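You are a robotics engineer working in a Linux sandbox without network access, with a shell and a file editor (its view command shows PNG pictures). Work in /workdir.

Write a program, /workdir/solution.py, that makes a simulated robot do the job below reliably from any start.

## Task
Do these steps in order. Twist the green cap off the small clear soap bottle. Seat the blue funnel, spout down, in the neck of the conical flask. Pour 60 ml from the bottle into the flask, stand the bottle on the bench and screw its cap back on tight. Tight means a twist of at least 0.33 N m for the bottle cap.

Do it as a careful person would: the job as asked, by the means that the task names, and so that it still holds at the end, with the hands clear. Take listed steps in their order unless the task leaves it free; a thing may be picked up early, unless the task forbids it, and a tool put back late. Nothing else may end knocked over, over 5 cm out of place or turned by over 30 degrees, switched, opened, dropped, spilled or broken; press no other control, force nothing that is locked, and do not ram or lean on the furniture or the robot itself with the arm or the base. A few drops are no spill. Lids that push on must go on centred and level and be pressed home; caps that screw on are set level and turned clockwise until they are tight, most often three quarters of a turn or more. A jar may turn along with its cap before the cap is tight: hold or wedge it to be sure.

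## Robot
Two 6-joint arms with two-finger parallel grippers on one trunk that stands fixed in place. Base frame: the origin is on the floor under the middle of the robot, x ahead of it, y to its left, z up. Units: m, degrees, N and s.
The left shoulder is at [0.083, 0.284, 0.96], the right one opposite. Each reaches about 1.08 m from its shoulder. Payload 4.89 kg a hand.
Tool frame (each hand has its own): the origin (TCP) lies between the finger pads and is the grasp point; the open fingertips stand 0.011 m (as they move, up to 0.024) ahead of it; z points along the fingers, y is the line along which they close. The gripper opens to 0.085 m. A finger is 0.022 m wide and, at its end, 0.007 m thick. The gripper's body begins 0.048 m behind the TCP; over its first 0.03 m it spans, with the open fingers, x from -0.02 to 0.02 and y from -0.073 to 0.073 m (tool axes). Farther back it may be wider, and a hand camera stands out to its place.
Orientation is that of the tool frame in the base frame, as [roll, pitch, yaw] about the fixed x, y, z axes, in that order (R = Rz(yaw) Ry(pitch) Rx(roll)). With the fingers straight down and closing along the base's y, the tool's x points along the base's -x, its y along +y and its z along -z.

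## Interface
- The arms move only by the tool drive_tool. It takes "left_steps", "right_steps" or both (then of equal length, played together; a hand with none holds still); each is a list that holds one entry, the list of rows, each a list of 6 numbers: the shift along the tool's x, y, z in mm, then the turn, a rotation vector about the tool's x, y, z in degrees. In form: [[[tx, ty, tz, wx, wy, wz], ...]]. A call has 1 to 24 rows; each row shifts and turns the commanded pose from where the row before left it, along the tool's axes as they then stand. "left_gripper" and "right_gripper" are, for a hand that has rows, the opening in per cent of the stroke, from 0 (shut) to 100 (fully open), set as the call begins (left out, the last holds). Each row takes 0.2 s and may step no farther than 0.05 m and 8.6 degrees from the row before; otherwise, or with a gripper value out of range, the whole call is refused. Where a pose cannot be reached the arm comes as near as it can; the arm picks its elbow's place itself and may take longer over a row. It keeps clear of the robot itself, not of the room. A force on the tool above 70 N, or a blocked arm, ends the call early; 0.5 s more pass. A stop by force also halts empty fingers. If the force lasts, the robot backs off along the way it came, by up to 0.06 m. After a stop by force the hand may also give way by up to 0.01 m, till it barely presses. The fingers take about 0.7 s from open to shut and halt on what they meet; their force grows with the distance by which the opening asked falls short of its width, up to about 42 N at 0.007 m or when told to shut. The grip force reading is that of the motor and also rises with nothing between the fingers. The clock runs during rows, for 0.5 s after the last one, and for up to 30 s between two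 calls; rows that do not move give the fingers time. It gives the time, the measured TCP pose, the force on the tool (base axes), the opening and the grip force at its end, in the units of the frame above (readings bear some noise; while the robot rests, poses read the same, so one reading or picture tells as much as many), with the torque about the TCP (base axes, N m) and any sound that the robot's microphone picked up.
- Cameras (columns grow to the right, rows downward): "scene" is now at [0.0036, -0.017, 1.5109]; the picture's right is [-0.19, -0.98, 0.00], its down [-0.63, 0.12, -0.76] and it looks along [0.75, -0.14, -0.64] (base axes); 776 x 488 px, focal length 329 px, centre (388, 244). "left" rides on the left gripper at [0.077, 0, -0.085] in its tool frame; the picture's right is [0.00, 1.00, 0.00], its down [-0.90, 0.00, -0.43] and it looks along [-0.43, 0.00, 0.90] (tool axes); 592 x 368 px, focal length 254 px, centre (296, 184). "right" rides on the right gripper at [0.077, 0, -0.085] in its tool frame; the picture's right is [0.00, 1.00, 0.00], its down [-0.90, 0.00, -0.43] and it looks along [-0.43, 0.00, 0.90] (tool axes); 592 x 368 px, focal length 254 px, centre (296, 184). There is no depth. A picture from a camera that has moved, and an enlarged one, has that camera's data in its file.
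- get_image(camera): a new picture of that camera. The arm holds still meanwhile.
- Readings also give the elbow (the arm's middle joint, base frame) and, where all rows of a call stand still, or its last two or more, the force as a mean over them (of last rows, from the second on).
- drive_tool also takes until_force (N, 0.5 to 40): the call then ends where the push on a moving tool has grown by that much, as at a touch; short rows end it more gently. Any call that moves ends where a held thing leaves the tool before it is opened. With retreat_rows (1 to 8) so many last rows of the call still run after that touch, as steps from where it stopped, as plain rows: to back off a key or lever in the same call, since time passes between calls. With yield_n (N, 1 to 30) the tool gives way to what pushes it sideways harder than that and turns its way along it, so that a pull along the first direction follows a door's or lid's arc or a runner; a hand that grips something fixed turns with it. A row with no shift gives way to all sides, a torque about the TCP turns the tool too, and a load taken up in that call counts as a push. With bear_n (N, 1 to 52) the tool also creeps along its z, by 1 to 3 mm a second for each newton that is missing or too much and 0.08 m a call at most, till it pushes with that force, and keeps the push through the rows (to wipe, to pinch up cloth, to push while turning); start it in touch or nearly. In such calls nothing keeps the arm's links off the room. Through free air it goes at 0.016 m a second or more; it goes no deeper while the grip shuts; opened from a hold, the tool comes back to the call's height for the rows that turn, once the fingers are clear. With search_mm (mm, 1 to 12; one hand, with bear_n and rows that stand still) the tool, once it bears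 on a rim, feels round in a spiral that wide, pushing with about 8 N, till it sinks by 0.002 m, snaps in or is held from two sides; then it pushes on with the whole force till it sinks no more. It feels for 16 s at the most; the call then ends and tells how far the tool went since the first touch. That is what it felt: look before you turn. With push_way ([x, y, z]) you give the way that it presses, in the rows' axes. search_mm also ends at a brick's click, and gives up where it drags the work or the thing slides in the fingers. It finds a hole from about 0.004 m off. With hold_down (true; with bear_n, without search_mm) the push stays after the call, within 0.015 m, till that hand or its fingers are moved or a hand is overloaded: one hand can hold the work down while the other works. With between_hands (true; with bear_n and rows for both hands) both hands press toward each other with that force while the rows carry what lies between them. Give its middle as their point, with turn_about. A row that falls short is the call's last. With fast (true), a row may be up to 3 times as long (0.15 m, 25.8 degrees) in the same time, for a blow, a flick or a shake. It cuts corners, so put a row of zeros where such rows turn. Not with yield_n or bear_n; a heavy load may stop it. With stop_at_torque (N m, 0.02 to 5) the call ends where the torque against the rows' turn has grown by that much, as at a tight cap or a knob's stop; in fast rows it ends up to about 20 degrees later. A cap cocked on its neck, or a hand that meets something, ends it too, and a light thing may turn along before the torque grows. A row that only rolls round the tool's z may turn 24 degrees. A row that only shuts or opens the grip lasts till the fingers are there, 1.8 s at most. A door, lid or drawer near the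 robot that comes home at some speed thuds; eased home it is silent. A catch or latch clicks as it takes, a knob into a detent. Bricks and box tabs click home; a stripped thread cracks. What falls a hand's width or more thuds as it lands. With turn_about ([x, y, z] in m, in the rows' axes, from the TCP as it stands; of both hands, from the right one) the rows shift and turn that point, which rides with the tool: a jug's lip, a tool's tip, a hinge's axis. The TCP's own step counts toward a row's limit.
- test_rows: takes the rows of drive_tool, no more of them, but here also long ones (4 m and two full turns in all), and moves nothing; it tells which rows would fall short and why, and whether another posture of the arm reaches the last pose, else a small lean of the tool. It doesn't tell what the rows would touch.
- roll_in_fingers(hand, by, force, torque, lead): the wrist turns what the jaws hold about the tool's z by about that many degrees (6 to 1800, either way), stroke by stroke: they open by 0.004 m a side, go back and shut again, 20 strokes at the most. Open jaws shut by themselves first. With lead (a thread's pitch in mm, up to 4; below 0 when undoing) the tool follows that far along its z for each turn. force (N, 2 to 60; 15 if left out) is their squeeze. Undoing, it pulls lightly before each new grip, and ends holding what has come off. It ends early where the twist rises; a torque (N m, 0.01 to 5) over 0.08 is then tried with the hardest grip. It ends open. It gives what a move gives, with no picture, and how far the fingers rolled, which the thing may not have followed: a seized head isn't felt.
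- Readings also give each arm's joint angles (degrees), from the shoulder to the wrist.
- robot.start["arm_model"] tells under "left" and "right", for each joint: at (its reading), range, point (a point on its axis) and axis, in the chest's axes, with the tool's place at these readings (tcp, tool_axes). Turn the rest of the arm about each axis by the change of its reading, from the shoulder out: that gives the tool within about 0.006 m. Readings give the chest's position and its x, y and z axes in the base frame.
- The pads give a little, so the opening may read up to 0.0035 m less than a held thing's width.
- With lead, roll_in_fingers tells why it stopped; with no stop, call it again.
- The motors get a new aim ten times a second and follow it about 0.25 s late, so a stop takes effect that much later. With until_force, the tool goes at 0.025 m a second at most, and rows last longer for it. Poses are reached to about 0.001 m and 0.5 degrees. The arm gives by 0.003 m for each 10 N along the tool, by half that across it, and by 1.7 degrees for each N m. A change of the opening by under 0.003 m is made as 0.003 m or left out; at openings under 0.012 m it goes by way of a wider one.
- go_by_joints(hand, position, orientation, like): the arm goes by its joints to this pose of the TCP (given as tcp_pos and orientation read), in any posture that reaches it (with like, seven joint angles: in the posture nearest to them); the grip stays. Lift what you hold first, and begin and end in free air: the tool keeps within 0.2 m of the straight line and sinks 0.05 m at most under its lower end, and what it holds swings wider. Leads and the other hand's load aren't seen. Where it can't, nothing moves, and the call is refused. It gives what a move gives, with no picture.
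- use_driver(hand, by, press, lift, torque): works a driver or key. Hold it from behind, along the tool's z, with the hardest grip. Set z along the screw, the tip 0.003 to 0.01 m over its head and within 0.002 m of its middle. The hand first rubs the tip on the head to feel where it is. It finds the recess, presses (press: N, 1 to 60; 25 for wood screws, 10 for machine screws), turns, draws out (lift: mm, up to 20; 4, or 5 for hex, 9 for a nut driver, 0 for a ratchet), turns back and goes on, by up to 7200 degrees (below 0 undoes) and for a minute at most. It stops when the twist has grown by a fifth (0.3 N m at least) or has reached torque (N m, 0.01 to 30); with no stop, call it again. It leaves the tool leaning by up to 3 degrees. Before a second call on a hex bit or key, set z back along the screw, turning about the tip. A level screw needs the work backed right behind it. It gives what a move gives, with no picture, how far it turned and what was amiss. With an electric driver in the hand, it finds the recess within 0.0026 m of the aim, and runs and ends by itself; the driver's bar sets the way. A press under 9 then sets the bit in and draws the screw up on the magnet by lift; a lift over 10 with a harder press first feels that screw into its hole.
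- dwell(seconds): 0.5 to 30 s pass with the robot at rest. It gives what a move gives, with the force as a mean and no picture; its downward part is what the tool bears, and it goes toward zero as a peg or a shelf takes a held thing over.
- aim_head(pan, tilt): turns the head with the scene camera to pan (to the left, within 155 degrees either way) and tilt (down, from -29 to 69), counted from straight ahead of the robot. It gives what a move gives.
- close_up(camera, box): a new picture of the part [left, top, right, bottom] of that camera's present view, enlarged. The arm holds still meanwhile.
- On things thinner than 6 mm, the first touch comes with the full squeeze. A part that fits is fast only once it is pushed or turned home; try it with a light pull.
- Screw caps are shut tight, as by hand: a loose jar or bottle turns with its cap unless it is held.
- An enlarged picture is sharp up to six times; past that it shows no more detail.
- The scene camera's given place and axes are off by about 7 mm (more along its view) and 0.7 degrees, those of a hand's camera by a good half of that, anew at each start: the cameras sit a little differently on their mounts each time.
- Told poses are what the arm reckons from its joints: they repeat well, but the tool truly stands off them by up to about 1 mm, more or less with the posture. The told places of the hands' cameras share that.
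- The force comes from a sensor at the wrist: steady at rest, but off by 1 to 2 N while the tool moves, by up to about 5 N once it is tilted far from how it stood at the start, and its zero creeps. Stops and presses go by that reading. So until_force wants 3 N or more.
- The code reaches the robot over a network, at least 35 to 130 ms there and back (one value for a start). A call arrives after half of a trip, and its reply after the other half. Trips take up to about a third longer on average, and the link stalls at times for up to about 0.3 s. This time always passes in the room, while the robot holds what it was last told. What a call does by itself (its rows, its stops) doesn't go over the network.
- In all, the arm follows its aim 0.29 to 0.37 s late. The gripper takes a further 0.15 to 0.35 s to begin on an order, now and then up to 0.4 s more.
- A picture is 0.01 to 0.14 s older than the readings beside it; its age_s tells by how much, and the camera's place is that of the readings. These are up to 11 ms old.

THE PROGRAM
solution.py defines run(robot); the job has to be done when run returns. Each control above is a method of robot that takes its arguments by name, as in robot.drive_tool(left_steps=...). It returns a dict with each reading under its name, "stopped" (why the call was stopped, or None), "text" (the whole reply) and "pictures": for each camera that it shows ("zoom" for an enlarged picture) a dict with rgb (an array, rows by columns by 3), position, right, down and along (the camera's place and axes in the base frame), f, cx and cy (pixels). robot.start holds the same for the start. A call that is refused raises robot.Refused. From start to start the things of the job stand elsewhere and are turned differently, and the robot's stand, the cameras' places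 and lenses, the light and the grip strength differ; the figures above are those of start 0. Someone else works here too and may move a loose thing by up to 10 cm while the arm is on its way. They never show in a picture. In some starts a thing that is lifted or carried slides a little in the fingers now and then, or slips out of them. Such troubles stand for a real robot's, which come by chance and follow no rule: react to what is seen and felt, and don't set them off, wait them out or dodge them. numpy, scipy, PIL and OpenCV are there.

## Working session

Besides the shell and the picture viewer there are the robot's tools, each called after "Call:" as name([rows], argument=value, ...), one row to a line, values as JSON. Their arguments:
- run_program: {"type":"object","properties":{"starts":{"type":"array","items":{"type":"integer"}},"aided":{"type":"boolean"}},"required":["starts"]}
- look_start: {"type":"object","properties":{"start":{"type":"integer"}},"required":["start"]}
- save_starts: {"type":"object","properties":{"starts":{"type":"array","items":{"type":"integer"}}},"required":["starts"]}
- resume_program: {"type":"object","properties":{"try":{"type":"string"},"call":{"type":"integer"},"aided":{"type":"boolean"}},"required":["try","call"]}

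Start 0 reads:
clock: 0.0
left_tcp_pos: [0.4389, 0.3478, 1.2754]
left_orientation: [-179.7, 0.2, 179.9]
left_force: [0.0, 0.0, 0.0]
left_wrist_torque: [0.0, 0.0, 0.0]
left_width: 0.0853
left_finger_force: 0.0
left_joint angles: [-9.7, -14.1, 0.0, 82.4, 68.4, 89.7, -9.9]
left_elbow: [-0.041, 0.3958, 1.3718]
right_tcp_pos: [0.4701, -0.0613, 1.1845]
right_orientation: [180.0, 0.0, 180.0]
right_force: [0.0, 0.0, 0.0]
right_wrist_torque: [0.0, 0.0, 0.0]
right_width: 0.0853
right_finger_force: 0.0
right_joint angles: [26.9, 5.2, 0.0, 78.5, 83.7, 90.0, 26.9]
right_elbow: [0.0909, -0.396, 1.383]
chest position: [-0.0002, -0.0, 0.96]
chest axes: [[1.0, 0.0, 0.0], [0.0, 1.0, 0.0], [0.0, 0.0, 1.0]]
head pan, tilt: [-10.8, 40.2]
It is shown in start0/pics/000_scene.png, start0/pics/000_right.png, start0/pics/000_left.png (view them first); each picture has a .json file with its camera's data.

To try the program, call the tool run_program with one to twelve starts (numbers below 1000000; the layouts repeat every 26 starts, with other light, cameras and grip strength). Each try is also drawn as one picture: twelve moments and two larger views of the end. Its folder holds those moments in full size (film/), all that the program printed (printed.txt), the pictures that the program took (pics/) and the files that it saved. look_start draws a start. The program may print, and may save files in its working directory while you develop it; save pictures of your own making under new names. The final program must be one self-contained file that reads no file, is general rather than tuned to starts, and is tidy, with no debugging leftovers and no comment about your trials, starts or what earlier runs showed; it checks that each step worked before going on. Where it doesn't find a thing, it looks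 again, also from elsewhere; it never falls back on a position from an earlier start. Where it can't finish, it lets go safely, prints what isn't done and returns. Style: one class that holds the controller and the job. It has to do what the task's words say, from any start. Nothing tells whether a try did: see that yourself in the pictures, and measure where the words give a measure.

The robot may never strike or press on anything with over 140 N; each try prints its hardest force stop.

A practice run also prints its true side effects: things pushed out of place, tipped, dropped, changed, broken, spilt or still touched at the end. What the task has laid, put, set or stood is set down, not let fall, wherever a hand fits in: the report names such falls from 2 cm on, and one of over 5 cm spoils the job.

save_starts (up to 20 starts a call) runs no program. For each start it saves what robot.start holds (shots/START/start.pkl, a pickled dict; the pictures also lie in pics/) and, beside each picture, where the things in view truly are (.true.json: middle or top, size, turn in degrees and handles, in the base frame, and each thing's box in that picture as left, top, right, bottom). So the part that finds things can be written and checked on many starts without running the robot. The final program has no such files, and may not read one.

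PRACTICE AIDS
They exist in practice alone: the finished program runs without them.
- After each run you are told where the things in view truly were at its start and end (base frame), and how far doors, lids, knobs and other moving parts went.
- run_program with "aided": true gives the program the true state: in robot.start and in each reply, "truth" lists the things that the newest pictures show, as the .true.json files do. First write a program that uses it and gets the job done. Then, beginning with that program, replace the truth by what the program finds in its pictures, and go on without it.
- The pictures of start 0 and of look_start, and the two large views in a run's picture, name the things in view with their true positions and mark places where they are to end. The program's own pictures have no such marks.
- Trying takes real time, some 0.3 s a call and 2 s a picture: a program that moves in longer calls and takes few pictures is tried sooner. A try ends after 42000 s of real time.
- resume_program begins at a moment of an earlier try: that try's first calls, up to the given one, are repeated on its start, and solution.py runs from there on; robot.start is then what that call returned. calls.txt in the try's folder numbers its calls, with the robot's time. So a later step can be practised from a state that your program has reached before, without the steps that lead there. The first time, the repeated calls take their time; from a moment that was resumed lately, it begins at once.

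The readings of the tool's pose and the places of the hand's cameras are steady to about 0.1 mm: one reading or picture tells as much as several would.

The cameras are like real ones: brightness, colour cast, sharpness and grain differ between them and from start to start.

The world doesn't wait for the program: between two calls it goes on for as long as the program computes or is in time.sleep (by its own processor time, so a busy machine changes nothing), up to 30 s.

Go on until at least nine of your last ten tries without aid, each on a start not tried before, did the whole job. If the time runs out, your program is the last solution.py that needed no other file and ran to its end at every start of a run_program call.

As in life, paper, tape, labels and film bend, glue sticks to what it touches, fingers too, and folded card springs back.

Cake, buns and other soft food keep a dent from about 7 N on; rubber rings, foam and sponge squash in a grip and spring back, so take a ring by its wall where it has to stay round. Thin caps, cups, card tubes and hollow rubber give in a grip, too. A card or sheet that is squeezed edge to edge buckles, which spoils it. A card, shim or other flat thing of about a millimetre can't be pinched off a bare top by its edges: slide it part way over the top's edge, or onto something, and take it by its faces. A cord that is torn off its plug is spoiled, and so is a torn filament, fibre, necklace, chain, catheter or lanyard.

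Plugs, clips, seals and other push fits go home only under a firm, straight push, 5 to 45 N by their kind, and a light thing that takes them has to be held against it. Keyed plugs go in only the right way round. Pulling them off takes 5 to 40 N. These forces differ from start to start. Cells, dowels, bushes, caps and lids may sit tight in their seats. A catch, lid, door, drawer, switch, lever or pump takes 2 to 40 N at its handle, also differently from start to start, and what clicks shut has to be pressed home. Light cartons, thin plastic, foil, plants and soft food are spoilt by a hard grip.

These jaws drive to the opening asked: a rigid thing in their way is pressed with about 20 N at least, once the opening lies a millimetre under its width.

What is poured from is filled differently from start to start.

```bash
cd /workdir; ls -laR . | head -50; nproc; free -g; python3 -c "import sys, numpy, scipy, cv2, PIL; print(sys.version, numpy.__version__, scipy.__version__, cv2.__version__, PIL.__version__)"; cat start0/pics/*.json
```

```text
.:
total 16
drwxr-xr-x  4 agent agent 4096 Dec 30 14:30 .
drwxr-xr-x 22 root  root  4096 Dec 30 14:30 ..
drwxr-xr-x  2 agent agent 4096 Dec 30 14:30 pics
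drwxr-xr-x  3 agent agent 4096 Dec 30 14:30 start0

./pics:
total 8
drwxr-xr-x 2 agent agent 4096 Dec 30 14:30 .
drwxr-xr-x 4 agent agent 4096 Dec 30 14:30 ..

./start0:
total 12
drwxr-xr-x 3 agent agent 4096 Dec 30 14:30 .
drwxr-xr-x 4 agent agent 4096 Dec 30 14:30 ..
drwxr-xr-x 2 agent agent 4096 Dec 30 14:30 pics

./start0/pics:
total 1180
drwxr-xr-x 2 agent agent   4096 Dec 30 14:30 .
drwxr-xr-x 3 agent agent   4096 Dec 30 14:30 ..
-rw-r--r-- 1 agent agent    196 Jan  1  1970 000_left.json
-rw-r--r-- 1 agent agent 304464 Jan  1  1970 000_left.png
-rw-r--r-- 1 agent agent    194 Jan  1  1970 000_right.json
-rw-r--r-- 1 agent agent 311563 Jan  1  1970 000_right.png
-rw-r--r-- 1 agent agent    199 Jan  1  1970 000_scene.json
-rw-r--r-- 1 agent agent 562917 Jan  1  1970 000_scene.png
2
               total        used        free      shared  buff/cache   available
Mem:               3           0           3           0           0           3
Swap:              0           0           0
3.13.15 (main, Aug  5 2026, 12:25:43) [GCC 15.3.0] 2.3.5 1.16.1 4.12.0 12.3.0
{"position": [0.3616, 0.348, 1.3591], "right": [0.0029, 1.0, -0.0044], "down": [0.9019, -0.0007, 0.4321], "along": [0.4321, -0.0052, -0.9019], "f": 253.5, "cx": 296.0, "cy": 184.0, "age_s": 0.022}{"position": [0.3934, -0.0625, 1.2695], "right": [0.0001, 1.0, 0.0003], "down": [0.903, -0.0001, 0.4295], "along": [0.4295, 0.0002, -0.903], "f": 253.5, "cx": 296.0, "cy": 184.0, "age_s": 0.013}{"position": [0.0036, -0.017, 1.5109], "right": [-0.1869, -0.9824, 0.0], "down": [-0.6334, 0.1205, -0.7644], "along": [0.7509, -0.1428, -0.6448], "f": 328.7, "cx": 388.0, "cy": 244.0, "age_s": 0.043}
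```

View /workdir/start0/pics/000_scene.png

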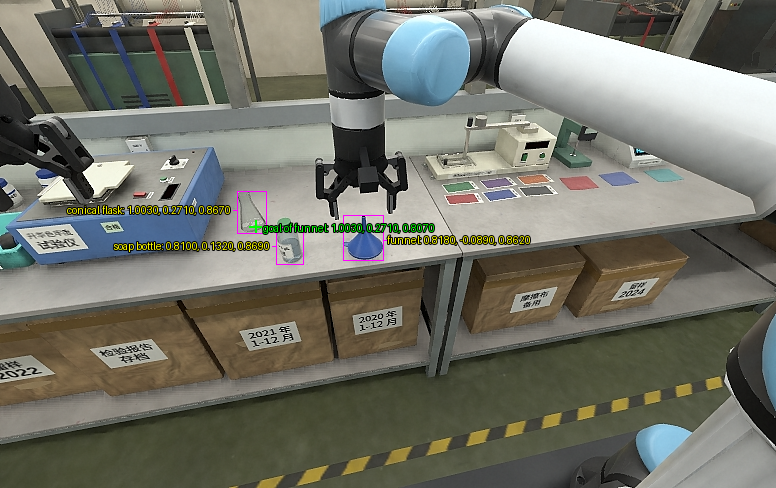

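View /workdir/start0/pics/000_right.png

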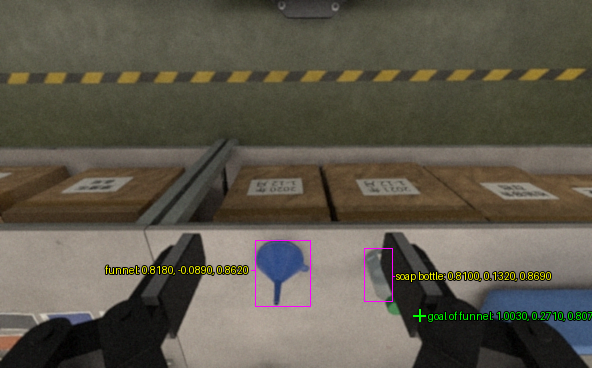

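View /workdir/start0/pics/000_left.png

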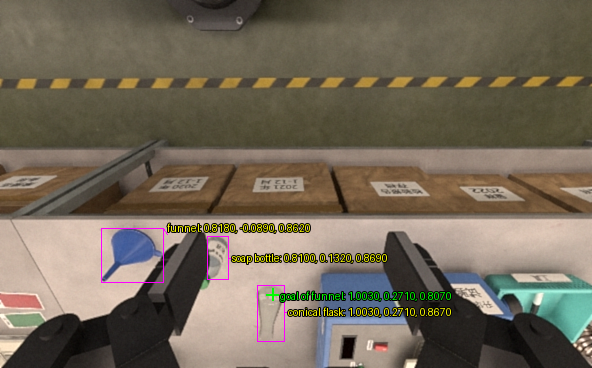

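Call:
save_starts(starts=[0,1,2,3,4,5,6,7,8,9,10,11,12,13,14,15,16,17,18,19])

```text
shots/0: start.pkl, pics/000_scene.true.json, pics/000_right.true.json, pics/000_left.true.json
shots/1: start.pkl, pics/000_scene.true.json, pics/000_right.true.json, pics/000_left.true.json
shots/2: start.pkl, pics/000_scene.true.json, pics/000_right.true.json, pics/000_left.true.json
shots/3: start.pkl, pics/000_scene.true.json, pics/000_right.true.json, pics/000_left.true.json
shots/4: start.pkl, pics/000_scene.true.json, pics/000_right.true.json, pics/000_left.true.json
shots/5: start.pkl, pics/000_scene.true.json, pics/000_right.true.json, pics/000_left.true.json
shots/6: start.pkl, pics/000_scene.true.json, pics/000_right.true.json, pics/000_left.true.json
shots/7: start.pkl, pics/000_scene.true.json, pics/000_right.true.json, pics/000_left.true.json
shots/8: start.pkl, pics/000_scene.true.json, pics/000_right.true.json, pics/000_left.true.json
shots/9: start.pkl, pics/000_scene.true.json, pics/000_right.true.json, pics/000_left.true.json
shots/10: start.pkl, pics/000_scene.true.json, pics/000_right.true.json, pics/000_left.true.json
shots/11: start.pkl, pics/000_scene.true.json, pics/000_right.true.json, pics/000_left.true.json
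shots/12: start.pkl, pics/000_scene.true.json, pics/000_right.true.json, pics/000_left.true.json
shots/13: start.pkl, pics/000_scene.true.json, pics/000_right.true.json, pics/000_left.true.json
shots/14: start.pkl, pics/000_scene.true.json, pics/000_right.true.json, pics/000_left.true.json
shots/15: start.pkl, pics/000_scene.true.json, pics/000_right.true.json, pics/000_left.true.json
shots/16: start.pkl, pics/000_scene.true.json, pics/000_right.true.json, pics/000_left.true.json
shots/17: start.pkl, pics/000_scene.true.json, pics/000_right.true.json, pics/000_left.true.json
shots/18: start.pkl, pics/000_scene.true.json, pics/000_right.true.json, pics/000_left.true.json
shots/19: start.pkl, pics/000_scene.true.json, pics/000_right.true.json, pics/000_left.true.json
```

```bash
cd /workdir; ls -R shots/0; cat shots/0/pics/000_scene.true.json; echo; python3 -c "
import pickle, numpy as np
d=pickle.load(open('shots/0/start.pkl','rb'))
for k,v in d.items():
    if k=='pictures':
        for c,p in v.items(): print(c,{a:(b.shape if a=='rgb' else b) for a,b in p.items()})
    else: print(repr(k), v)
"
```

```text
shots/0:
pics
start.pkl

shots/0/pics:
000_left.json
000_left.png
000_left.true.json
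000_right.json
000_right.png
000_right.true.json
000_scene.json
000_scene.png
000_scene.true.json
{"time_s": 0.0, "things": [{"name": "soap bottle", "centre": [0.81, 0.132, 0.869], "size": [0.062, 0.061, 0.138], "yaw": -144.0, "tilt": 0, "foot_top_z": [0.8, 0.938], "box": [276, 227, 303, 264]}, {"name": "funnel", "centre": [0.818, -0.089, 0.862], "size": [0.135, 0.115, 0.125], "yaw": 64.0, "tilt": 0, "foot_top_z": [0.8, 0.925], "box": [343, 215, 383, 260]}, {"name": "conical flask", "centre": [1.003, 0.271, 0.867], "size": [0.084, 0.084, 0.135], "yaw": 77.0, "tilt": 0, "foot_top_z": [0.8, 0.935], "box": [237, 191, 266, 233]}]}
'stopped' None
'text' clock: 0.0
left_tcp_pos: [0.4389, 0.3478, 1.2754]
left_orientation: [-179.7, 0.2, 179.9]
left_force: [0.0, 0.0, 0.0]
left_wrist_torque: [0.0, 0.0, 0.0]
left_width: 0.0853
left_finger_force: 0.0
left_joint angles: [-9.7, -14.1, 0.0, 82.4, 68.4, 89.7, -9.9]
left_elbow: [-0.041, 0.3958, 1.3718]
right_tcp_pos: [0.4701, -0.0613, 1.1845]
right_orientation: [180.0, 0.0, 180.0]
right_force: [0.0, 0.0, 0.0]
right_wrist_torque: [0.0, 0.0, 0.0]
right_width: 0.0853
right_finger_force: 0.0
right_joint angles: [26.9, 5.2, 0.0, 78.5, 83.7, 90.0, 26.9]
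right_elbow: [0.0909, -0.396, 1.383]
chest position: [-0.0002, -0.0, 0.96]
chest axes: [[1.0, 0.0, 0.0], [0.0, 1.0, 0.0], [0.0, 0.0, 1.0]]
head pan, tilt: [-10.8, 40.2]
'clock' 0.0
'left_tcp_pos' [0.4389, 0.3478, 1.2754]
'left_orientation' [-179.7, 0.2, 179.9]
'left_force' [0.0, 0.0, 0.0]
'left_wrist_torque' [0.0, 0.0, 0.0]
'left_width' 0.0853
'left_finger_force' 0.0
'left_joint angles' [-9.7, -14.1, 0.0, 82.4, 68.4, 89.7, -9.9]
'left_elbow' [-0.041, 0.3958, 1.3718]
'right_tcp_pos' [0.4701, -0.0613, 1.1845]
'right_orientation' [180.0, 0.0, 180.0]
'right_force' [0.0, 0.0, 0.0]
'right_wrist_torque' [0.0, 0.0, 0.0]
'right_width' 0.0853
'right_finger_force' 0.0
'right_joint angles' [26.9, 5.2, 0.0, 78.5, 83.7, 90.0, 26.9]
'right_elbow' [0.0909, -0.396, 1.383]
'chest position' [-0.0002, -0.0, 0.96]
'chest axes' [[1.0, 0.0, 0.0], [0.0, 1.0, 0.0], [0.0, 0.0, 1.0]]
'head pan, tilt' [-10.8, 40.2]
scene {'position': array([ 0.0036, -0.017 ,  1.5109]), 'right': array([-0.1869, -0.9824,  0.    ]), 'down': array([-0.6334,  0.1205, -0.7644]), 'along': array([ 0.7509, -0.1428, -0.6448]), 'f': 328.7, 'cx': 388.0, 'cy': 244.0, 'age_s': 0.043, 'rgb': (488, 776, 3)}
right {'position': array([ 0.3934, -0.0625,  1.2695]), 'right': array([1.e-04, 1.e+00, 3.e-04]), 'down': array([ 9.030e-01, -1.000e-04,  4.295e-01]), 'along': array([ 4.295e-01,  2.000e-04, -9.030e-01]), 'f': 253.5, 'cx': 296.0, 'cy': 184.0, 'age_s': 0.013, 'rgb': (368, 592, 3)}
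left {'position': array([0.3616, 0.348 , 1.3591]), 'right': array([ 0.0029,  1.    , -0.0044]), 'down': array([ 9.019e-01, -7.000e-04,  4.321e-01]), 'along': array([ 0.4321, -0.0052, -0.9019]), 'f': 253.5, 'cx': 296.0, 'cy': 184.0, 'age_s': 0.022, 'rgb': (368, 592, 3)}
'arm_model' {'left': {'at': [-9.74, -14.08, 0.0, 82.37, 68.42, 89.71, -9.88], 'range': [[-170.0, 170.0], [-95.0, 112.0], [0.0, 0.0], [2.0, 164.0], [-66.0, 273.0], [-170.0, 170.0], [-175.0, 175.0]], 'point': [[0.06, 0.42, 0.0], [0.0833, 0.284, 0.0], [0.0833, 0.284, 0.0], [-0.0407, 0.3956, 0.4122], [0.3182, 0.4572, 0.5573], [0.3397, 0.332, 0.5573], [0.4386, 0.3485, 0.4575]], 'axis': [[0.0, 0.0, -1.0], [-0.1691, 0.9856, 0.0], [0.0, 0.0, 0.0], [-0.1691, 0.9856, 0.0], [0.1691, -0.9856, 0.0], [0.9856, 0.1691, 0.0022], [-0.0031, 0.0046, 1.0]], 'slides': [False, False, False, False, False, False, False], 'tcp': [0.439, 0.3478, 0.3154], 'tool_axes': [[-1.0, 0.0025, -0.0031], [0.0025, 1.0, -0.0046], [0.0031, -0.0046, -1.0]]}, 'right': {'at': [26.93, 5.2, 0.0, 78.45, 83.66, 90.0, 26.9], 'range': [[-170.0, 170.0], [-95.0, 112.0], [0.0, 0.0], [2.0, 164.0], [-66.0, 273.0], [-170.0, 170.0], [-175.0, 175.0]], 'point': [[0.06, -0.42, 0.0], [-0.0025, -0.297, 0.0], [-0.0025, -0.297, 0.0], [0.0912, -0.3963, 0.4232], [0.4386, -0.2199, 0.4666], [0.381, -0.1066, 0.4666], [0.4702, -0.0613, 0.3666]], 'axis': [[0.0, 0.0, 1.0], [-0.4529, 0.8916, 0.0], [0.0, 0.0, 0.0], [-0.4529, 0.8916, 0.0], [0.4529, -0.8916, 0.0], [-0.8916, -0.4529, -0.0001], [0.0001, 0.0, -1.0]], 'slides': [False, False, False, False, False, False, False], 'tcp': [0.4702, -0.0613, 0.2245], 'tool_axes': [[-1.0, -0.0004, -0.0001], [-0.0004, 1.0, 0.0], [0.0001, 0.0, -1.0]]}}
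```

Call:
save_starts(starts=[20,21,22,23,24,25,26,27,28,29,52,78])

```text
shots/20: start.pkl, pics/000_scene.true.json, pics/000_right.true.json, pics/000_left.true.json
shots/21: start.pkl, pics/000_scene.true.json, pics/000_right.true.json, pics/000_left.true.json
shots/22: start.pkl, pics/000_scene.true.json, pics/000_right.true.json, pics/000_left.true.json
shots/23: start.pkl, pics/000_scene.true.json, pics/000_right.true.json, pics/000_left.true.json
shots/24: start.pkl, pics/000_scene.true.json, pics/000_right.true.json, pics/000_left.true.json
shots/25: start.pkl, pics/000_scene.true.json, pics/000_right.true.json, pics/000_left.true.json
shots/26: start.pkl, pics/000_scene.true.json, pics/000_right.true.json, pics/000_left.true.json
shots/27: start.pkl, pics/000_scene.true.json, pics/000_right.true.json, pics/000_left.true.json
shots/28: start.pkl, pics/000_scene.true.json, pics/000_right.true.json, pics/000_left.true.json
shots/29: start.pkl, pics/000_scene.true.json, pics/000_right.true.json, pics/000_left.true.json
shots/52: start.pkl, pics/000_scene.true.json, pics/000_right.true.json, pics/000_left.true.json
shots/78: start.pkl, pics/000_scene.true.json, pics/000_right.true.json, pics/000_left.true.json
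```

```bash
cd /workdir; cat > summ.py <<'E'
import pickle, json, glob, os, numpy as np
for s in sorted(int(x) for x in os.listdir('shots')):
    d=pickle.load(open(f'shots/{s}/start.pkl','rb'))
    th={}
    for c in ['scene','left','right']:
        for t in json.load(open(f'shots/{s}/pics/000_{c}.true.json'))['things']: th[t['name']]=t
    print(s, 'L',d['left_tcp_pos'],'R',d['right_tcp_pos'],d['head pan, tilt'], d['chest position'], d['pictures']['scene']['f'], d['pictures']['left']['f'])
    for n,t in th.items(): print('    ',n,t['centre'],t['size'],t['yaw'],t['tilt'],t['foot_top_z'])
E
python3 summ.py
```

```text
0 L [0.4389, 0.3478, 1.2754] R [0.4701, -0.0613, 1.1845] [-10.8, 40.2] [-0.0002, -0.0, 0.96] 328.7 253.5
     soap bottle [0.81, 0.132, 0.869] [0.062, 0.061, 0.138] -144.0 0 [0.8, 0.938]
     funnel [0.818, -0.089, 0.862] [0.135, 0.115, 0.125] 64.0 0 [0.8, 0.925]
     conical flask [1.003, 0.271, 0.867] [0.084, 0.084, 0.135] 77.0 0 [0.8, 0.935]
1 L [0.4515, 0.1451, 1.2304] R [0.5114, -0.2304, 1.2043] [4.0, 38.6] [0.0001, 0.0, 0.9599] 339.3 253.5
     soap bottle [0.972, 0.177, 0.869] [0.062, 0.061, 0.138] -155.0 0 [0.8, 0.938]
     funnel [0.985, -0.054, 0.862] [0.135, 0.115, 0.125] -44.0 0 [0.8, 0.925]
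     conical flask [0.784, -0.231, 0.867] [0.084, 0.084, 0.135] -43.0 0 [0.8, 0.935]
2 L [0.4884, 0.2755, 1.1918] R [0.3771, -0.0925, 1.246] [6.6, 27.3] [0.0001, -0.0, 0.9598] 311.3 253.5
     soap bottle [0.828, 0.245, 0.869] [0.062, 0.061, 0.138] -72.0 0 [0.8, 0.938]
     funnel [0.847, -0.23, 0.862] [0.135, 0.115, 0.125] 107.0 0 [0.8, 0.925]
     conical flask [0.794, 0.002, 0.867] [0.084, 0.084, 0.135] 20.0 0 [0.8, 0.935]
     bottle cap [0.828, 0.245, 0.932] [0.038, 0.037, 0.018] -72.0 0 [0.923, 0.941]
3 L [0.3693, 0.119, 1.2614] R [0.5243, -0.1973, 1.1997] [-7.1, 32.7] [0.0, 0.0001, 0.96] 340.6 253.5
     soap bottle [0.811, -0.034, 0.869] [0.062, 0.061, 0.138] -17.0 0 [0.8, 0.938]
     funnel [0.772, -0.262, 0.862] [0.135, 0.115, 0.125] -142.0 0 [0.8, 0.925]
     conical flask [0.749, 0.074, 0.867] [0.084, 0.084, 0.135] -17.0 0 [0.8, 0.935]
     bottle cap [0.811, -0.034, 0.932] [0.038, 0.037, 0.018] -17.0 0 [0.923, 0.941]
4 L [0.5825, 0.2687, 1.1698] R [0.5044, -0.2441, 1.2189] [-9.7, 31.5] [0.0, -0.0001, 0.96] 365.5 253.5
     soap bottle [0.76, 0.123, 0.869] [0.062, 0.061, 0.138] -160.0 0 [0.8, 0.938]
     funnel [0.742, -0.268, 0.862] [0.135, 0.115, 0.125] -19.0 0 [0.8, 0.925]
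     conical flask [1.0, 0.042, 0.867] [0.084, 0.084, 0.135] 110.0 0 [0.8, 0.935]
     bottle cap [0.76, 0.123, 0.932] [0.038, 0.037, 0.018] -160.0 0 [0.923, 0.941]
5 L [0.5121, 0.2276, 1.1846] R [0.3549, -0.157, 1.2726] [-18.4, 44.7] [-0.0002, 0.0, 0.9599] 314.0 253.5
     soap bottle [1.061, 0.199, 0.869] [0.062, 0.061, 0.138] -123.0 0 [0.8, 0.938]
     funnel [1.006, -0.265, 0.862] [0.135, 0.115, 0.125] 66.0 0 [0.8, 0.925]
     conical flask [0.998, 0.051, 0.867] [0.084, 0.084, 0.135] 37.0 0 [0.8, 0.935]
6 L [0.468, 0.3081, 1.2131] R [0.3845, -0.0558, 1.2226] [2.9, 40.4] [0.0, 0.0, 0.9599] 333.0 253.5
     soap bottle [0.917, 0.231, 0.869] [0.062, 0.061, 0.138] -10.0 0 [0.8, 0.938]
     funnel [0.701, 0.065, 0.862] [0.135, 0.115, 0.125] 118.0 0 [0.8, 0.925]
     conical flask [0.857, 0.088, 0.867] [0.084, 0.084, 0.135] 144.0 0 [0.8, 0.935]
7 L [0.5137, 0.2248, 1.1774] R [0.4587, -0.1183, 1.2116] [8.0, 44.3] [-0.0, 0.0001, 0.9601] 321.7 253.5
     soap bottle [0.704, 0.261, 0.869] [0.062, 0.061, 0.138] -19.0 0 [0.8, 0.938]
     funnel [0.91, -0.283, 0.862] [0.135, 0.115, 0.125] -76.0 0 [0.8, 0.925]
     conical flask [0.743, 0.023, 0.867] [0.084, 0.084, 0.135] 115.0 0 [0.8, 0.935]
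     bottle cap [0.704, 0.261, 0.932] [0.038, 0.037, 0.018] -19.0 0 [0.923, 0.941]
8 L [0.4815, 0.2874, 1.1954] R [0.4444, -0.1663, 1.2308] [-1.6, 32.5] [-0.0001, -0.0001, 0.9602] 329.1 253.5
     soap bottle [0.849, 0.12, 0.869] [0.062, 0.061, 0.138] -1.0 0 [0.8, 0.938]
     funnel [0.736, -0.238, 0.862] [0.135, 0.115, 0.125] 39.0 0 [0.8, 0.925]
     conical flask [0.981, 0.158, 0.867] [0.084, 0.084, 0.135] 1.0 0 [0.8, 0.935]
9 L [0.5351, 0.3148, 1.2204] R [0.385, -0.0495, 1.2071] [-2.4, 29.9] [0.0, -0.0001, 0.9601] 396.5 253.5
     soap bottle [0.785, 0.29, 0.869] [0.062, 0.061, 0.138] -21.0 0 [0.8, 0.938]
     funnel [0.827, 0.07, 0.862] [0.135, 0.115, 0.125] -36.0 0 [0.8, 0.925]
     conical flask [0.991, 0.107, 0.867] [0.084, 0.084, 0.135] -107.0 0 [0.8, 0.935]
     bottle cap [0.785, 0.29, 0.932] [0.038, 0.037, 0.018] -21.0 0 [0.923, 0.941]
10 L [0.5205, 0.2076, 1.1869] R [0.4318, -0.1957, 1.2634] [-15.0, 45.8] [0.0, -0.0002, 0.96] 309.8 253.5
     soap bottle [0.765, -0.111, 0.869] [0.062, 0.061, 0.138] -65.0 0 [0.8, 0.938]
     funnel [0.821, -0.332, 0.862] [0.135, 0.115, 0.125] -24.0 0 [0.8, 0.925]
     conical flask [0.849, 0.009, 0.867] [0.084, 0.084, 0.135] -158.0 0 [0.8, 0.935]
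11 L [0.4227, 0.2151, 1.273] R [0.3786, -0.086, 1.2714] [-2.9, 42.5] [0.0003, 0.0, 0.9599] 335.5 253.5
     soap bottle [1.006, 0.126, 0.869] [0.062, 0.061, 0.138] -55.0 0 [0.8, 0.938]
     funnel [0.829, -0.186, 0.862] [0.135, 0.115, 0.125] 162.0 0 [0.8, 0.925]
     conical flask [0.835, 0.217, 0.867] [0.084, 0.084, 0.135] 84.0 0 [0.8, 0.935]
12 L [0.4742, 0.2992, 1.2245] R [0.3771, -0.0928, 1.2284] [-17.2, 26.4] [-0.0001, -0.0001, 0.9599] 311.7 253.5
     soap bottle [0.792, 0.211, 0.869] [0.062, 0.061, 0.138] -173.0 0 [0.8, 0.938]
     funnel [0.946, -0.211, 0.862] [0.135, 0.115, 0.125] -21.0 0 [0.8, 0.925]
     conical flask [0.861, -0.009, 0.867] [0.084, 0.084, 0.135] -176.0 0 [0.8, 0.935]
     bottle cap [0.792, 0.211, 0.932] [0.038, 0.037, 0.018] -173.0 0 [0.923, 0.941]
13 L [0.5651, 0.2849, 1.1799] R [0.494, -0.2653, 1.1724] [-17.4, 33.2] [-0.0001, -0.0, 0.96] 336.4 253.5
     soap bottle [0.698, 0.033, 0.869] [0.062, 0.061, 0.138] 173.0 0 [0.8, 0.938]
     funnel [0.723, -0.173, 0.862] [0.135, 0.115, 0.125] 97.0 0 [0.8, 0.925]
     conical flask [0.99, 0.011, 0.867] [0.084, 0.084, 0.135] -180.0 0 [0.8, 0.935]
     bottle cap [0.698, 0.033, 0.932] [0.038, 0.037, 0.018] 173.0 0 [0.923, 0.941]
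14 L [0.4843, 0.2827, 1.1992] R [0.4596, -0.1182, 1.1867] [6.5, 34.8] [-0.0, -0.0001, 0.96] 369.0 253.5
     soap bottle [0.683, 0.301, 0.869] [0.062, 0.061, 0.138] 30.0 0 [0.8, 0.938]
     funnel [0.809, -0.254, 0.862] [0.135, 0.115, 0.125] 23.0 0 [0.8, 0.925]
     conical flask [0.702, 0.081, 0.867] [0.084, 0.084, 0.135] -107.0 0 [0.8, 0.935]
     bottle cap [0.683, 0.301, 0.932] [0.038, 0.037, 0.018] 30.0 0 [0.923, 0.941]
15 L [0.4536, 0.3287, 1.2402] R [0.3856, -0.0416, 1.2631] [-12.3, 37.0] [0.0, -0.0, 0.96] 320.0 253.5
     soap bottle [1.039, 0.285, 0.869] [0.062, 0.061, 0.138] -120.0 0 [0.8, 0.938]
     funnel [0.976, -0.145, 0.862] [0.135, 0.115, 0.125] 2.0 0 [0.8, 0.925]
     conical flask [0.886, 0.252, 0.867] [0.084, 0.084, 0.135] 127.0 0 [0.8, 0.935]
16 L [0.4855, 0.28, 1.2228] R [0.3577, -0.1508, 1.2676] [-0.1, 37.0] [0.0, -0.0, 0.96] 394.4 253.5
     soap bottle [0.838, 0.386, 0.869] [0.062, 0.061, 0.138] 35.0 0 [0.8, 0.938]
     funnel [1.085, -0.297, 0.862] [0.135, 0.115, 0.125] 95.0 0 [0.8, 0.925]
     conical flask [0.886, -0.112, 0.867] [0.084, 0.084, 0.135] 2.0 0 [0.8, 0.935]
17 L [0.4908, 0.2704, 1.2177] R [0.4612, -0.1107, 1.1931] [-8.7, 48.7] [-0.0, -0.0001, 0.9602] 349.0 253.5
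     soap bottle [1.001, 0.174, 0.869] [0.062, 0.061, 0.138] 21.0 0 [0.8, 0.938]
     funnel [0.731, -0.044, 0.862] [0.135, 0.115, 0.125] 122.0 0 [0.8, 0.925]
     conical flask [0.776, 0.161, 0.867] [0.084, 0.084, 0.135] -167.0 0 [0.8, 0.935]
18 L [0.4801, 0.2901, 1.1917] R [0.3614, -0.1414, 1.2716] [-9.1, 28.5] [0.0, -0.0001, 0.96] 311.8 253.5
     soap bottle [0.749, 0.154, 0.869] [0.062, 0.061, 0.138] -79.0 0 [0.8, 0.938]
     funnel [0.768, -0.183, 0.862] [0.135, 0.115, 0.125] -27.0 0 [0.8, 0.925]
     conical flask [0.733, 0.019, 0.867] [0.084, 0.084, 0.135] -38.0 0 [0.8, 0.935]
     bottle cap [0.749, 0.154, 0.932] [0.038, 0.037, 0.018] -79.0 0 [0.923, 0.941]
19 L [0.4458, 0.1626, 1.2184] R [0.419, -0.2214, 1.2653] [4.6, 36.6] [0.0, 0.0001, 0.9599] 402.4 253.5
     soap bottle [0.809, 0.101, 0.869] [0.062, 0.061, 0.138] -82.0 0 [0.8, 0.938]
     funnel [0.835, -0.283, 0.862] [0.135, 0.115, 0.125] -160.0 0 [0.8, 0.925]
     conical flask [0.778, -0.016, 0.867] [0.084, 0.084, 0.135] -49.0 0 [0.8, 0.935]
20 L [0.5589, 0.3767, 1.2039] R [0.4581, -0.125, 1.2134] [-11.2, 39.9] [-0.0001, 0.0, 0.96] 373.1 253.5
     soap bottle [0.898, 0.269, 0.869] [0.062, 0.061, 0.138] 99.0 0 [0.8, 0.938]
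     funnel [0.963, -0.358, 0.862] [0.135, 0.115, 0.125] -119.0 0 [0.8, 0.925]
     conical flask [0.953, 0.142, 0.867] [0.084, 0.084, 0.135] 96.0 0 [0.8, 0.935]Traceback (most recent call last):
  File "/workdir/summ.py", line 8, in <module>
    for n,t in th.items(): print('    ',n,t['centre'],t['size'],t['yaw'],t['tilt'],t['foot_top_z'])
                                                      ~^^^^^^^^
KeyError: 'size'
```

```bash
cd /workdir; cat shots/21/pics/*.true.json; echo; sed -i "s/t\['size'\]/t.get('size')/; s/t\['yaw'\]/t.get('yaw')/; s/t\['tilt'\]/t.get('tilt')/; s/t\['foot_top_z'\]/t.get('foot_top_z')/;s/t\['centre'\]/t.get('centre')/" summ.py; python3 summ.py | sed -n '/^21 /,$p'
```

```text
{"time_s": 0.0, "things": [{"name": "soap bottle", "centre": [0.743, 0.141, 0.869], "size": [0.062, 0.061, 0.138], "yaw": -70.0, "tilt": 0, "foot_top_z": [0.8, 0.938], "box": [252, 225, 282, 269]}, {"name": "funnel", "centre": [0.887, -0.101, 0.862], "size": [0.135, 0.115, 0.125], "yaw": -75.0, "tilt": 0, "foot_top_z": [0.8, 0.925], "box": [187, 264, 209, 295]}, {"name": "conical flask", "centre": [0.754, -0.14, 0.867], "size": [0.084, 0.084, 0.135], "yaw": 175.0, "tilt": 0, "foot_top_z": [0.8, 0.935], "box": [119, 224, 167, 278]}, {"name": "bottle cap", "centre": [0.743, 0.141, 0.932], "size": [0.038, 0.037, 0.018], "yaw": -70.0, "tilt": 0, "foot_top_z": [0.923, 0.941], "box": [255, 262, 274, 282]}]}{"time_s": 0.0, "things": [{"name": "soap bottle", "centre": [0.743, 0.141, 0.869], "size": [0.062, 0.061, 0.138], "yaw": -70.0, "tilt": 0, "foot_top_z": [0.8, 0.938], "box": [430, 200, 490, 254]}, {"name": "funnel", "centre": [0.887, -0.101, 0.862], "size": [0.135, 0.115, 0.125], "yaw": -75.0, "tilt": 0, "foot_top_z": [0.8, 0.925], "box": [300, 243, 356, 310]}, {"name":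 "conical flask", "centre": [0.754, -0.14, 0.867], "size": [0.084, 0.084, 0.135], "yaw": 175.0, "tilt": 0, "foot_top_z": [0.8, 0.935], "box": [293, 201, 332, 269]}, {"name": "bottle cap", "centre": [0.743, 0.141, 0.932], "size": [0.038, 0.037, 0.018], "yaw": -70.0, "tilt": 0, "foot_top_z": [0.923, 0.941], "box": [470, 241, 500, 265]}]}{"time_s": 0.0, "things": [{"name": "soap bottle", "centre": [0.743, 0.141, 0.869], "size": [0.062, 0.061, 0.138], "yaw": -70.0, "tilt": 0, "foot_top_z": [0.8, 0.938], "box": [344, 235, 366, 270]}, {"name": "funnel", "centre": [0.887, -0.101, 0.862], "size": [0.135, 0.115, 0.125], "yaw": -75.0, "tilt": 0, "foot_top_z": [0.8, 0.925], "box": [409, 209, 445, 249]}, {"name": "conical flask", "centre": [0.754, -0.14, 0.867], "size": [0.084, 0.084, 0.135], "yaw": 175.0, "tilt": 0, "foot_top_z": [0.8, 0.935], "box": [429, 228, 455, 272]}, {"name": "bottle cap", "centre": [0.743, 0.141, 0.932], "size": [0.038, 0.037, 0.018], "yaw": -70.0, "tilt": 0, "foot_top_z": [0.923, 0.941], "box": [347, 226, 360, 238]}]}
21 L [0.4285, 0.2042, 1.2361] R [0.5314, -0.1775, 1.1725] [2.8, 40.6] [0.0002, -0.0001, 0.9602] 314.5 253.5
     soap bottle [0.743, 0.141, 0.869] [0.062, 0.061, 0.138] -70.0 0 [0.8, 0.938]
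     funnel [0.887, -0.101, 0.862] [0.135, 0.115, 0.125] -75.0 0 [0.8, 0.925]
     conical flask [0.754, -0.14, 0.867] [0.084, 0.084, 0.135] 175.0 0 [0.8, 0.935]
     bottle cap [0.743, 0.141, 0.932] [0.038, 0.037, 0.018] -70.0 0 [0.923, 0.941]
22 L [0.4675, 0.3097, 1.2136] R [0.3866, -0.0314, 1.2312] [-2.9, 25.9] [0.0002, -0.0, 0.9601] 389.2 253.5
     soap bottle [0.872, 0.346, 0.869] [0.062, 0.061, 0.138] 43.0 0 [0.8, 0.938]
     funnel [0.963, 0.001, 0.862] [0.135, 0.115, 0.125] 149.0 0 [0.8, 0.925]
     conical flask [0.967, 0.19, 0.867] [0.084, 0.084, 0.135] 119.0 0 [0.8, 0.935]
23 L [0.4852, 0.2812, 1.2475] R [0.3827, -0.0663, 1.2212] [-7.3, 47.3] [-0.0002, -0.0001, 0.9599] 319.8 253.5
     soap bottle [0.718, 0.389, 0.869] [0.062, 0.061, 0.138] 140.0 0 [0.8, 0.938]
     funnel [0.701, -0.316, 0.862] [0.135, 0.115, 0.125] -138.0 0 [0.8, 0.925]
     conical flask [0.709, 0.031, 0.867] [0.084, 0.084, 0.135] -108.0 0 [0.8, 0.935]
     bottle cap [0.718, 0.389, 0.932] [0.038, 0.037, 0.018] 140.0 0 [0.923, 0.941]
24 L [0.5162, 0.3544, 1.1863] R [0.446, -0.1618, 1.2303] [-9.0, 40.0] [0.0001, 0.0001, 0.96] 401.6 253.5
     soap bottle [0.88, 0.23, 0.869] [0.062, 0.061, 0.138] 17.0 0 [0.8, 0.938]
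     funnel [0.9, -0.166, 0.862] [0.135, 0.115, 0.125] 164.0 0 [0.8, 0.925]
     conical flask [1.042, 0.129, 0.867] [0.084, 0.084, 0.135] -60.0 0 [0.8, 0.935]
25 L [0.4591, 0.3215, 1.2719] R [0.3803, -0.0774, 1.2699] [10.4, 40.1] [-0.0001, -0.0001, 0.9602] 292.7 253.5
     soap bottle [0.791, 0.347, 0.869] [0.062, 0.061, 0.138] -95.0 0 [0.8, 0.938]
     funnel [0.925, -0.258, 0.862] [0.135, 0.115, 0.125] 30.0 0 [0.8, 0.925]
     conical flask [0.884, 0.123, 0.867] [0.084, 0.084, 0.135] 88.0 0 [0.8, 0.935]
26 L [0.4637, 0.3149, 1.2218] R [0.3842, -0.0542, 1.2243] [4.9, 30.3] [0.0001, -0.0001, 0.9599] 304.5 253.5
     soap bottle [0.81, 0.132, 0.869] [0.062, 0.061, 0.138] -144.0 0 [0.8, 0.938]
     funnel [0.818, -0.089, 0.862] [0.135, 0.115, 0.125] 64.0 0 [0.8, 0.925]
     conical flask [1.003, 0.271, 0.867] [0.084, 0.084, 0.135] 77.0 0 [0.8, 0.935]
27 L [0.4483, 0.1531, 1.234] R [0.5069, -0.2387, 1.2286] [-8.4, 29.9] [0.0001, -0.0001, 0.96] 329.8 253.5
     soap bottle [0.972, 0.177, 0.869] [0.062, 0.061, 0.138] -155.0 0 [0.8, 0.938]
     funnel [0.985, -0.054, 0.862] [0.135, 0.115, 0.125] -44.0 0 [0.8, 0.925]
     conical flask [0.784, -0.231, 0.867] [0.084, 0.084, 0.135] -43.0 0 [0.8, 0.935]
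28 L [0.5174, 0.2159, 1.188] R [0.5229, -0.2024, 1.1737] [-3.4, 40.4] [-0.0001, -0.0001, 0.96] 372.5 253.5
     soap bottle [0.828, 0.245, 0.869] [0.062, 0.061, 0.138] -72.0 0 [0.8, 0.938]
     funnel [0.847, -0.23, 0.862] [0.135, 0.115, 0.125] 107.0 0 [0.8, 0.925]
     conical flask [0.794, 0.002, 0.867] [0.084, 0.084, 0.135] 20.0 0 [0.8, 0.935]
     bottle cap [0.828, 0.245, 0.932] [0.038, 0.037, 0.018] -72.0 0 [0.923, 0.941]
29 L [0.4999, 0.2541, 1.2346] R [0.3646, -0.1345, 1.2585] [7.9, 44.5] [0.0, 0.0001, 0.9599] 302.9 253.5
     soap bottle [0.811, -0.034, 0.869] [0.062, 0.061, 0.138] -17.0 0 [0.8, 0.938]
     funnel [0.772, -0.262, 0.862] [0.135, 0.115, 0.125] -142.0 0 [0.8, 0.925]
     conical flask [0.749, 0.074, 0.867] [0.084, 0.084, 0.135] -17.0 0 [0.8, 0.935]
52 L [0.4953, 0.2623, 1.2158] R [0.4699, -0.0654, 1.1789] [0.8, 28.5] [0.0001, 0.0, 0.96] 363.6 253.5
     soap bottle [0.81, 0.132, 0.869] [0.062, 0.061, 0.138] -144.0 0 [0.8, 0.938]
     funnel [0.818, -0.089, 0.862] [0.135, 0.115, 0.125] 64.0 0 [0.8, 0.925]
     conical flask [1.003, 0.271, 0.867] [0.084, 0.084, 0.135] 77.0 0 [0.8, 0.935]
     bottle cap [0.81, 0.132, 0.932] [0.038, 0.037, 0.018] -144.0 0 [0.923, 0.941]
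78 L [0.4552, 0.3277, 1.2366] R [0.3732, -0.1056, 1.2753] [3.2, 43.4] [0.0, -0.0001, 0.96] 335.7 253.5
     soap bottle [0.81, 0.132, 0.869] [0.062, 0.061, 0.138] -144.0 0 [0.8, 0.938]
     funnel [0.818, -0.089, 0.862] [0.135, 0.115, 0.125] 64.0 0 [0.8, 0.925]
     conical flask [1.003, 0.271, 0.867] [0.084, 0.084, 0.135] 77.0 0 [0.8, 0.935]
```

```bash
cd /workdir; mkdir -p tmp; python3 -c "
import pickle, numpy as np, cv2
ims=[]
for s in range(1,13):
    d=pickle.load(open(f'shots/{s}/start.pkl','rb'))
    im=d['pictures']['scene']['rgb'][:,:,::-1].copy()
    cv2.putText(im,str(s),(10,30),0,1,(0,255,255),2)
    ims.append(cv2.resize(im,None,fx=0.8,fy=0.8,interpolation=cv2.INTER_AREA))
cv2.imwrite('tmp/m.png',np.vstack([np.hstack(ims[i:i+3]) for i in range(0,12,3)]))
"
```

```text
(no output)
```

View /workdir/tmp/m.png

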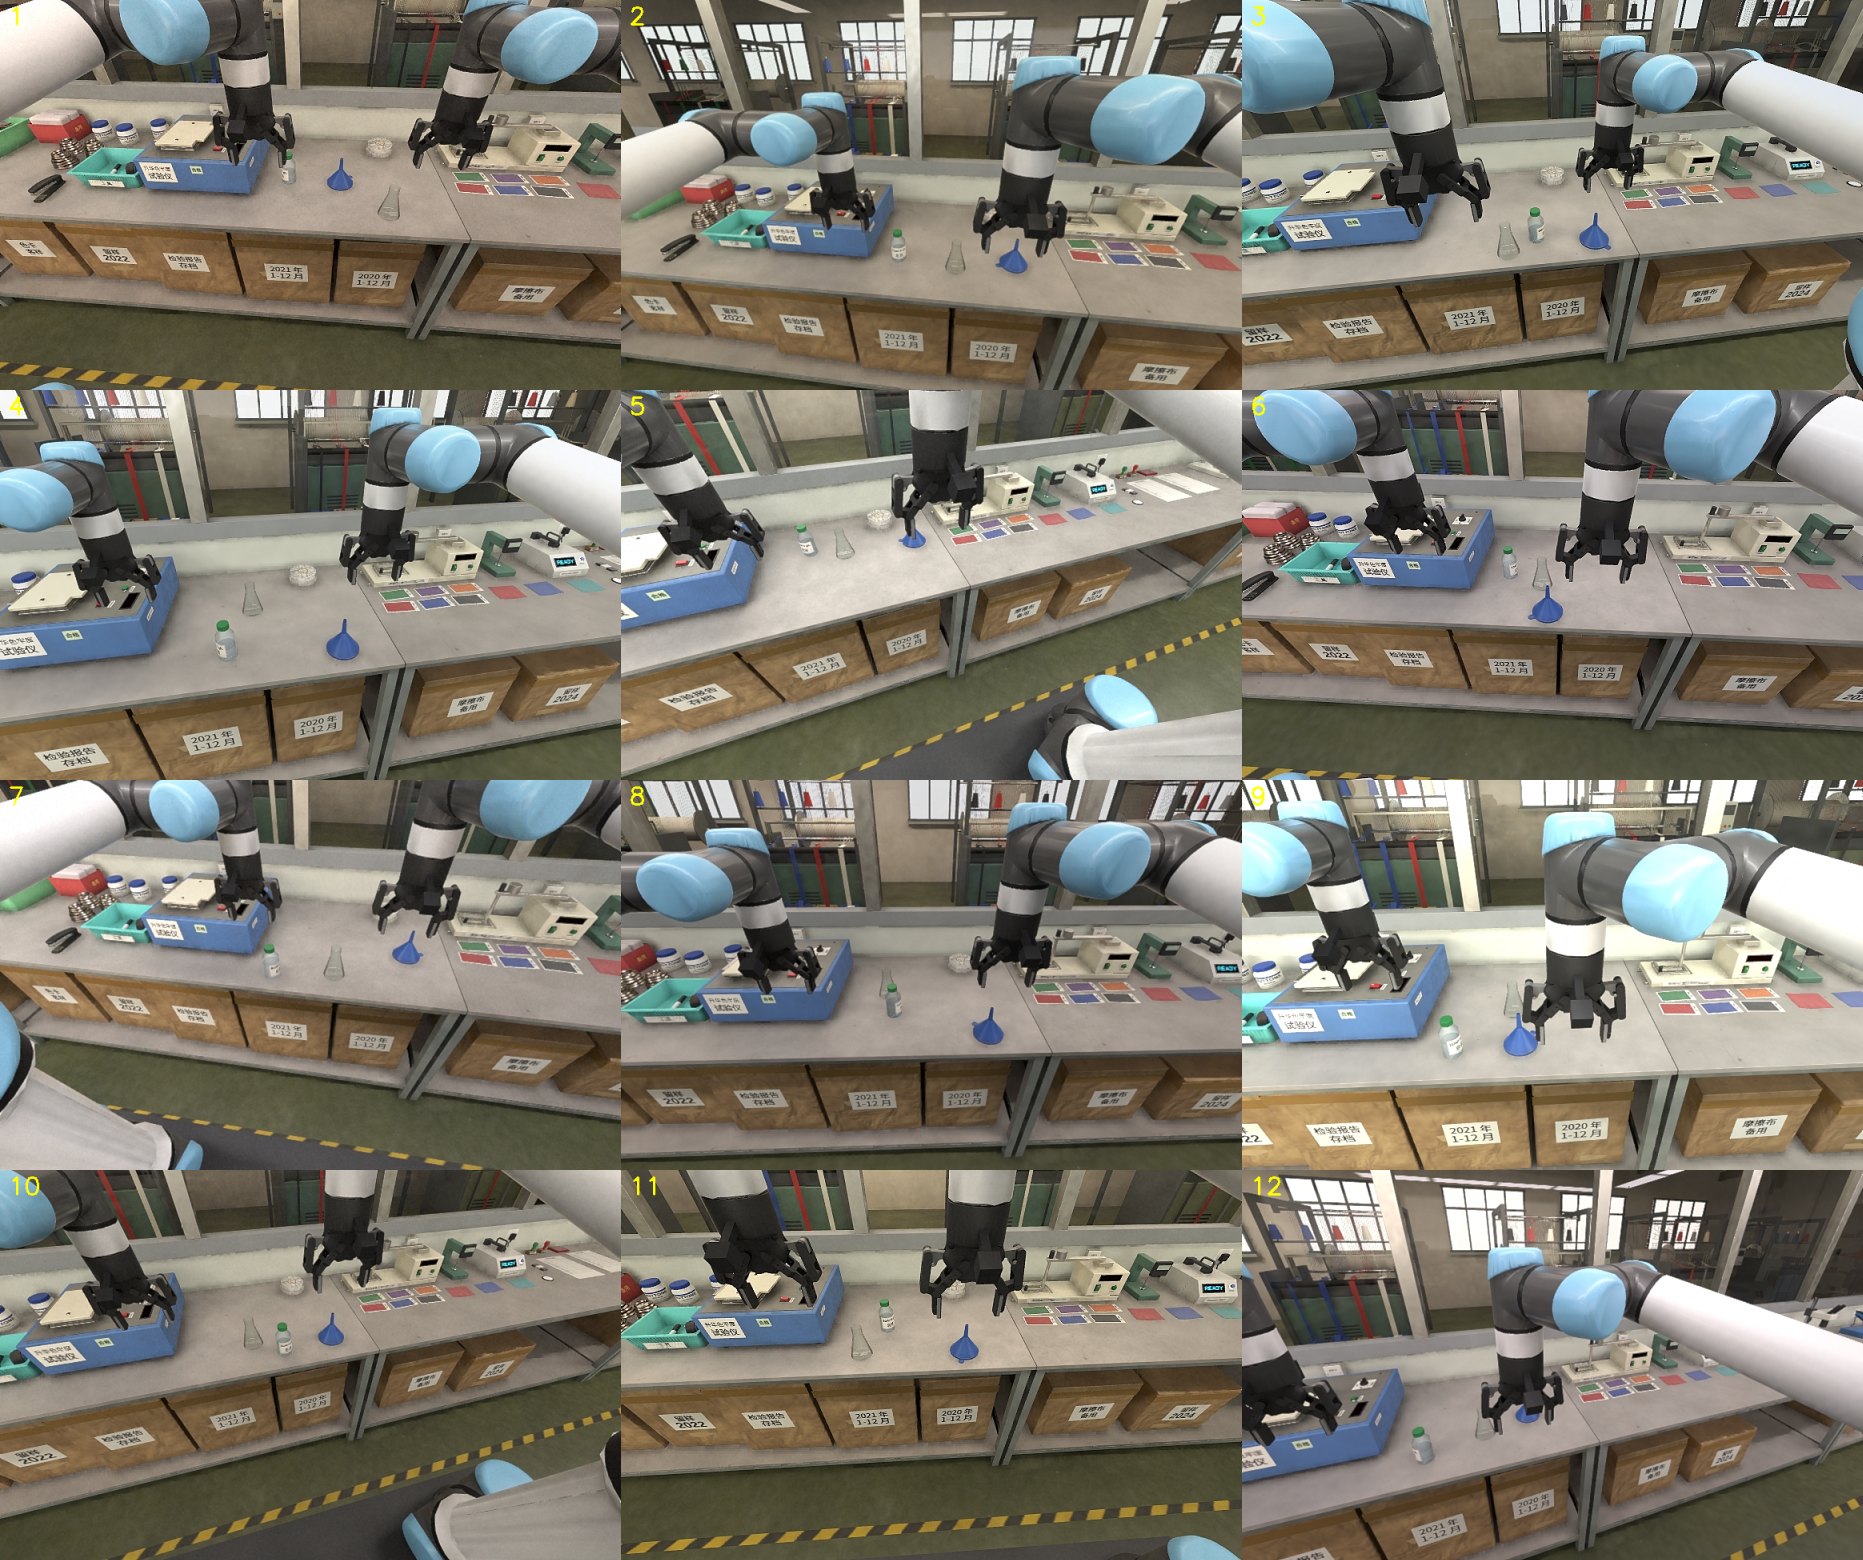

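```bash
cd /workdir; cat > solution.py <<'E'
import numpy as np, os, time
from scipy.spatial.transform import Rotation as Rot

def pose(r, h):
    return np.array(r[h+'_tcp_pos']), Rot.from_euler('xyz', r[h+'_orientation'], degrees=True).as_matrix()

def rows(p0, R0, p1, R1, n=None):
    w = Rot.from_matrix(R0.T @ R1).as_rotvec()
    if n is None:
        n = int(max(1, np.ceil(np.linalg.norm(p1-p0)/0.045), np.ceil(np.degrees(np.linalg.norm(w))/8)))
    out = []
    R = R0
    for i in range(n):
        out.append([float(v) for v in np.r_[R.T @ (p1-p0)/n*1000, np.degrees(w)/n]])
        R = R @ Rot.from_rotvec(w/n).as_matrix()
    return out

def box(pic, p, r):
    d = np.array(p)-pic['position']
    z = d@pic['along']
    u = pic['cx']+pic['f']*(d@pic['right'])/z
    v = pic['cy']+pic['f']*(d@pic['down'])/z
    s = pic['f']*r/z
    return [int(u-s*1.59), int(v-s), int(u+s*1.59), int(v+s)]

def run(robot):
    print(os.getcwd(), os.path.exists('/workdir/summ.py'), [a for a in dir(robot) if a[0] != '_'])
    r = robot.start
    print(r['truth'])
    T = {t['name']: np.array(t['centre']) for t in r['truth']}
    pl, Rl = pose(r, 'left'); pr, Rr = pose(r, 'right')
    t = time.time()
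    r = robot.drive_tool(left_steps=[rows(pl, Rl, np.array([0.45, 0.5, 1.2]), Rl, 10)], right_steps=[rows(pr, Rr, np.array([0.45, -0.45, 1.2]), Rr, 10)])
    print(time.time()-t, r['text'], list(r.keys()), list(r.get('pictures', {}).keys()))
    r = robot.aim_head(pan=5, tilt=36)
    print(time.time()-t, r['text'], list(r.get('pictures', {}).keys()))
    r = robot.get_image(camera='scene')
    print(time.time()-t, r['text'])
    pic = r['pictures']['scene']
    for n in ['soap bottle', 'funnel', 'conical flask']:
        r = robot.close_up(camera='scene', box=box(pic, T[n], 0.1))
        print(time.time()-t, r['text'], {k: (v.shape if k == 'rgb' else v) for k, v in r['pictures']['zoom'].items()})
    for i in range(5):
        r = robot.dwell(seconds=2)
        print(r['left_force'], r['right_force'], r['left_wrist_torque'], r['right_wrist_torque'])
    print(r['text'])
E
```

```text
(no output)
```

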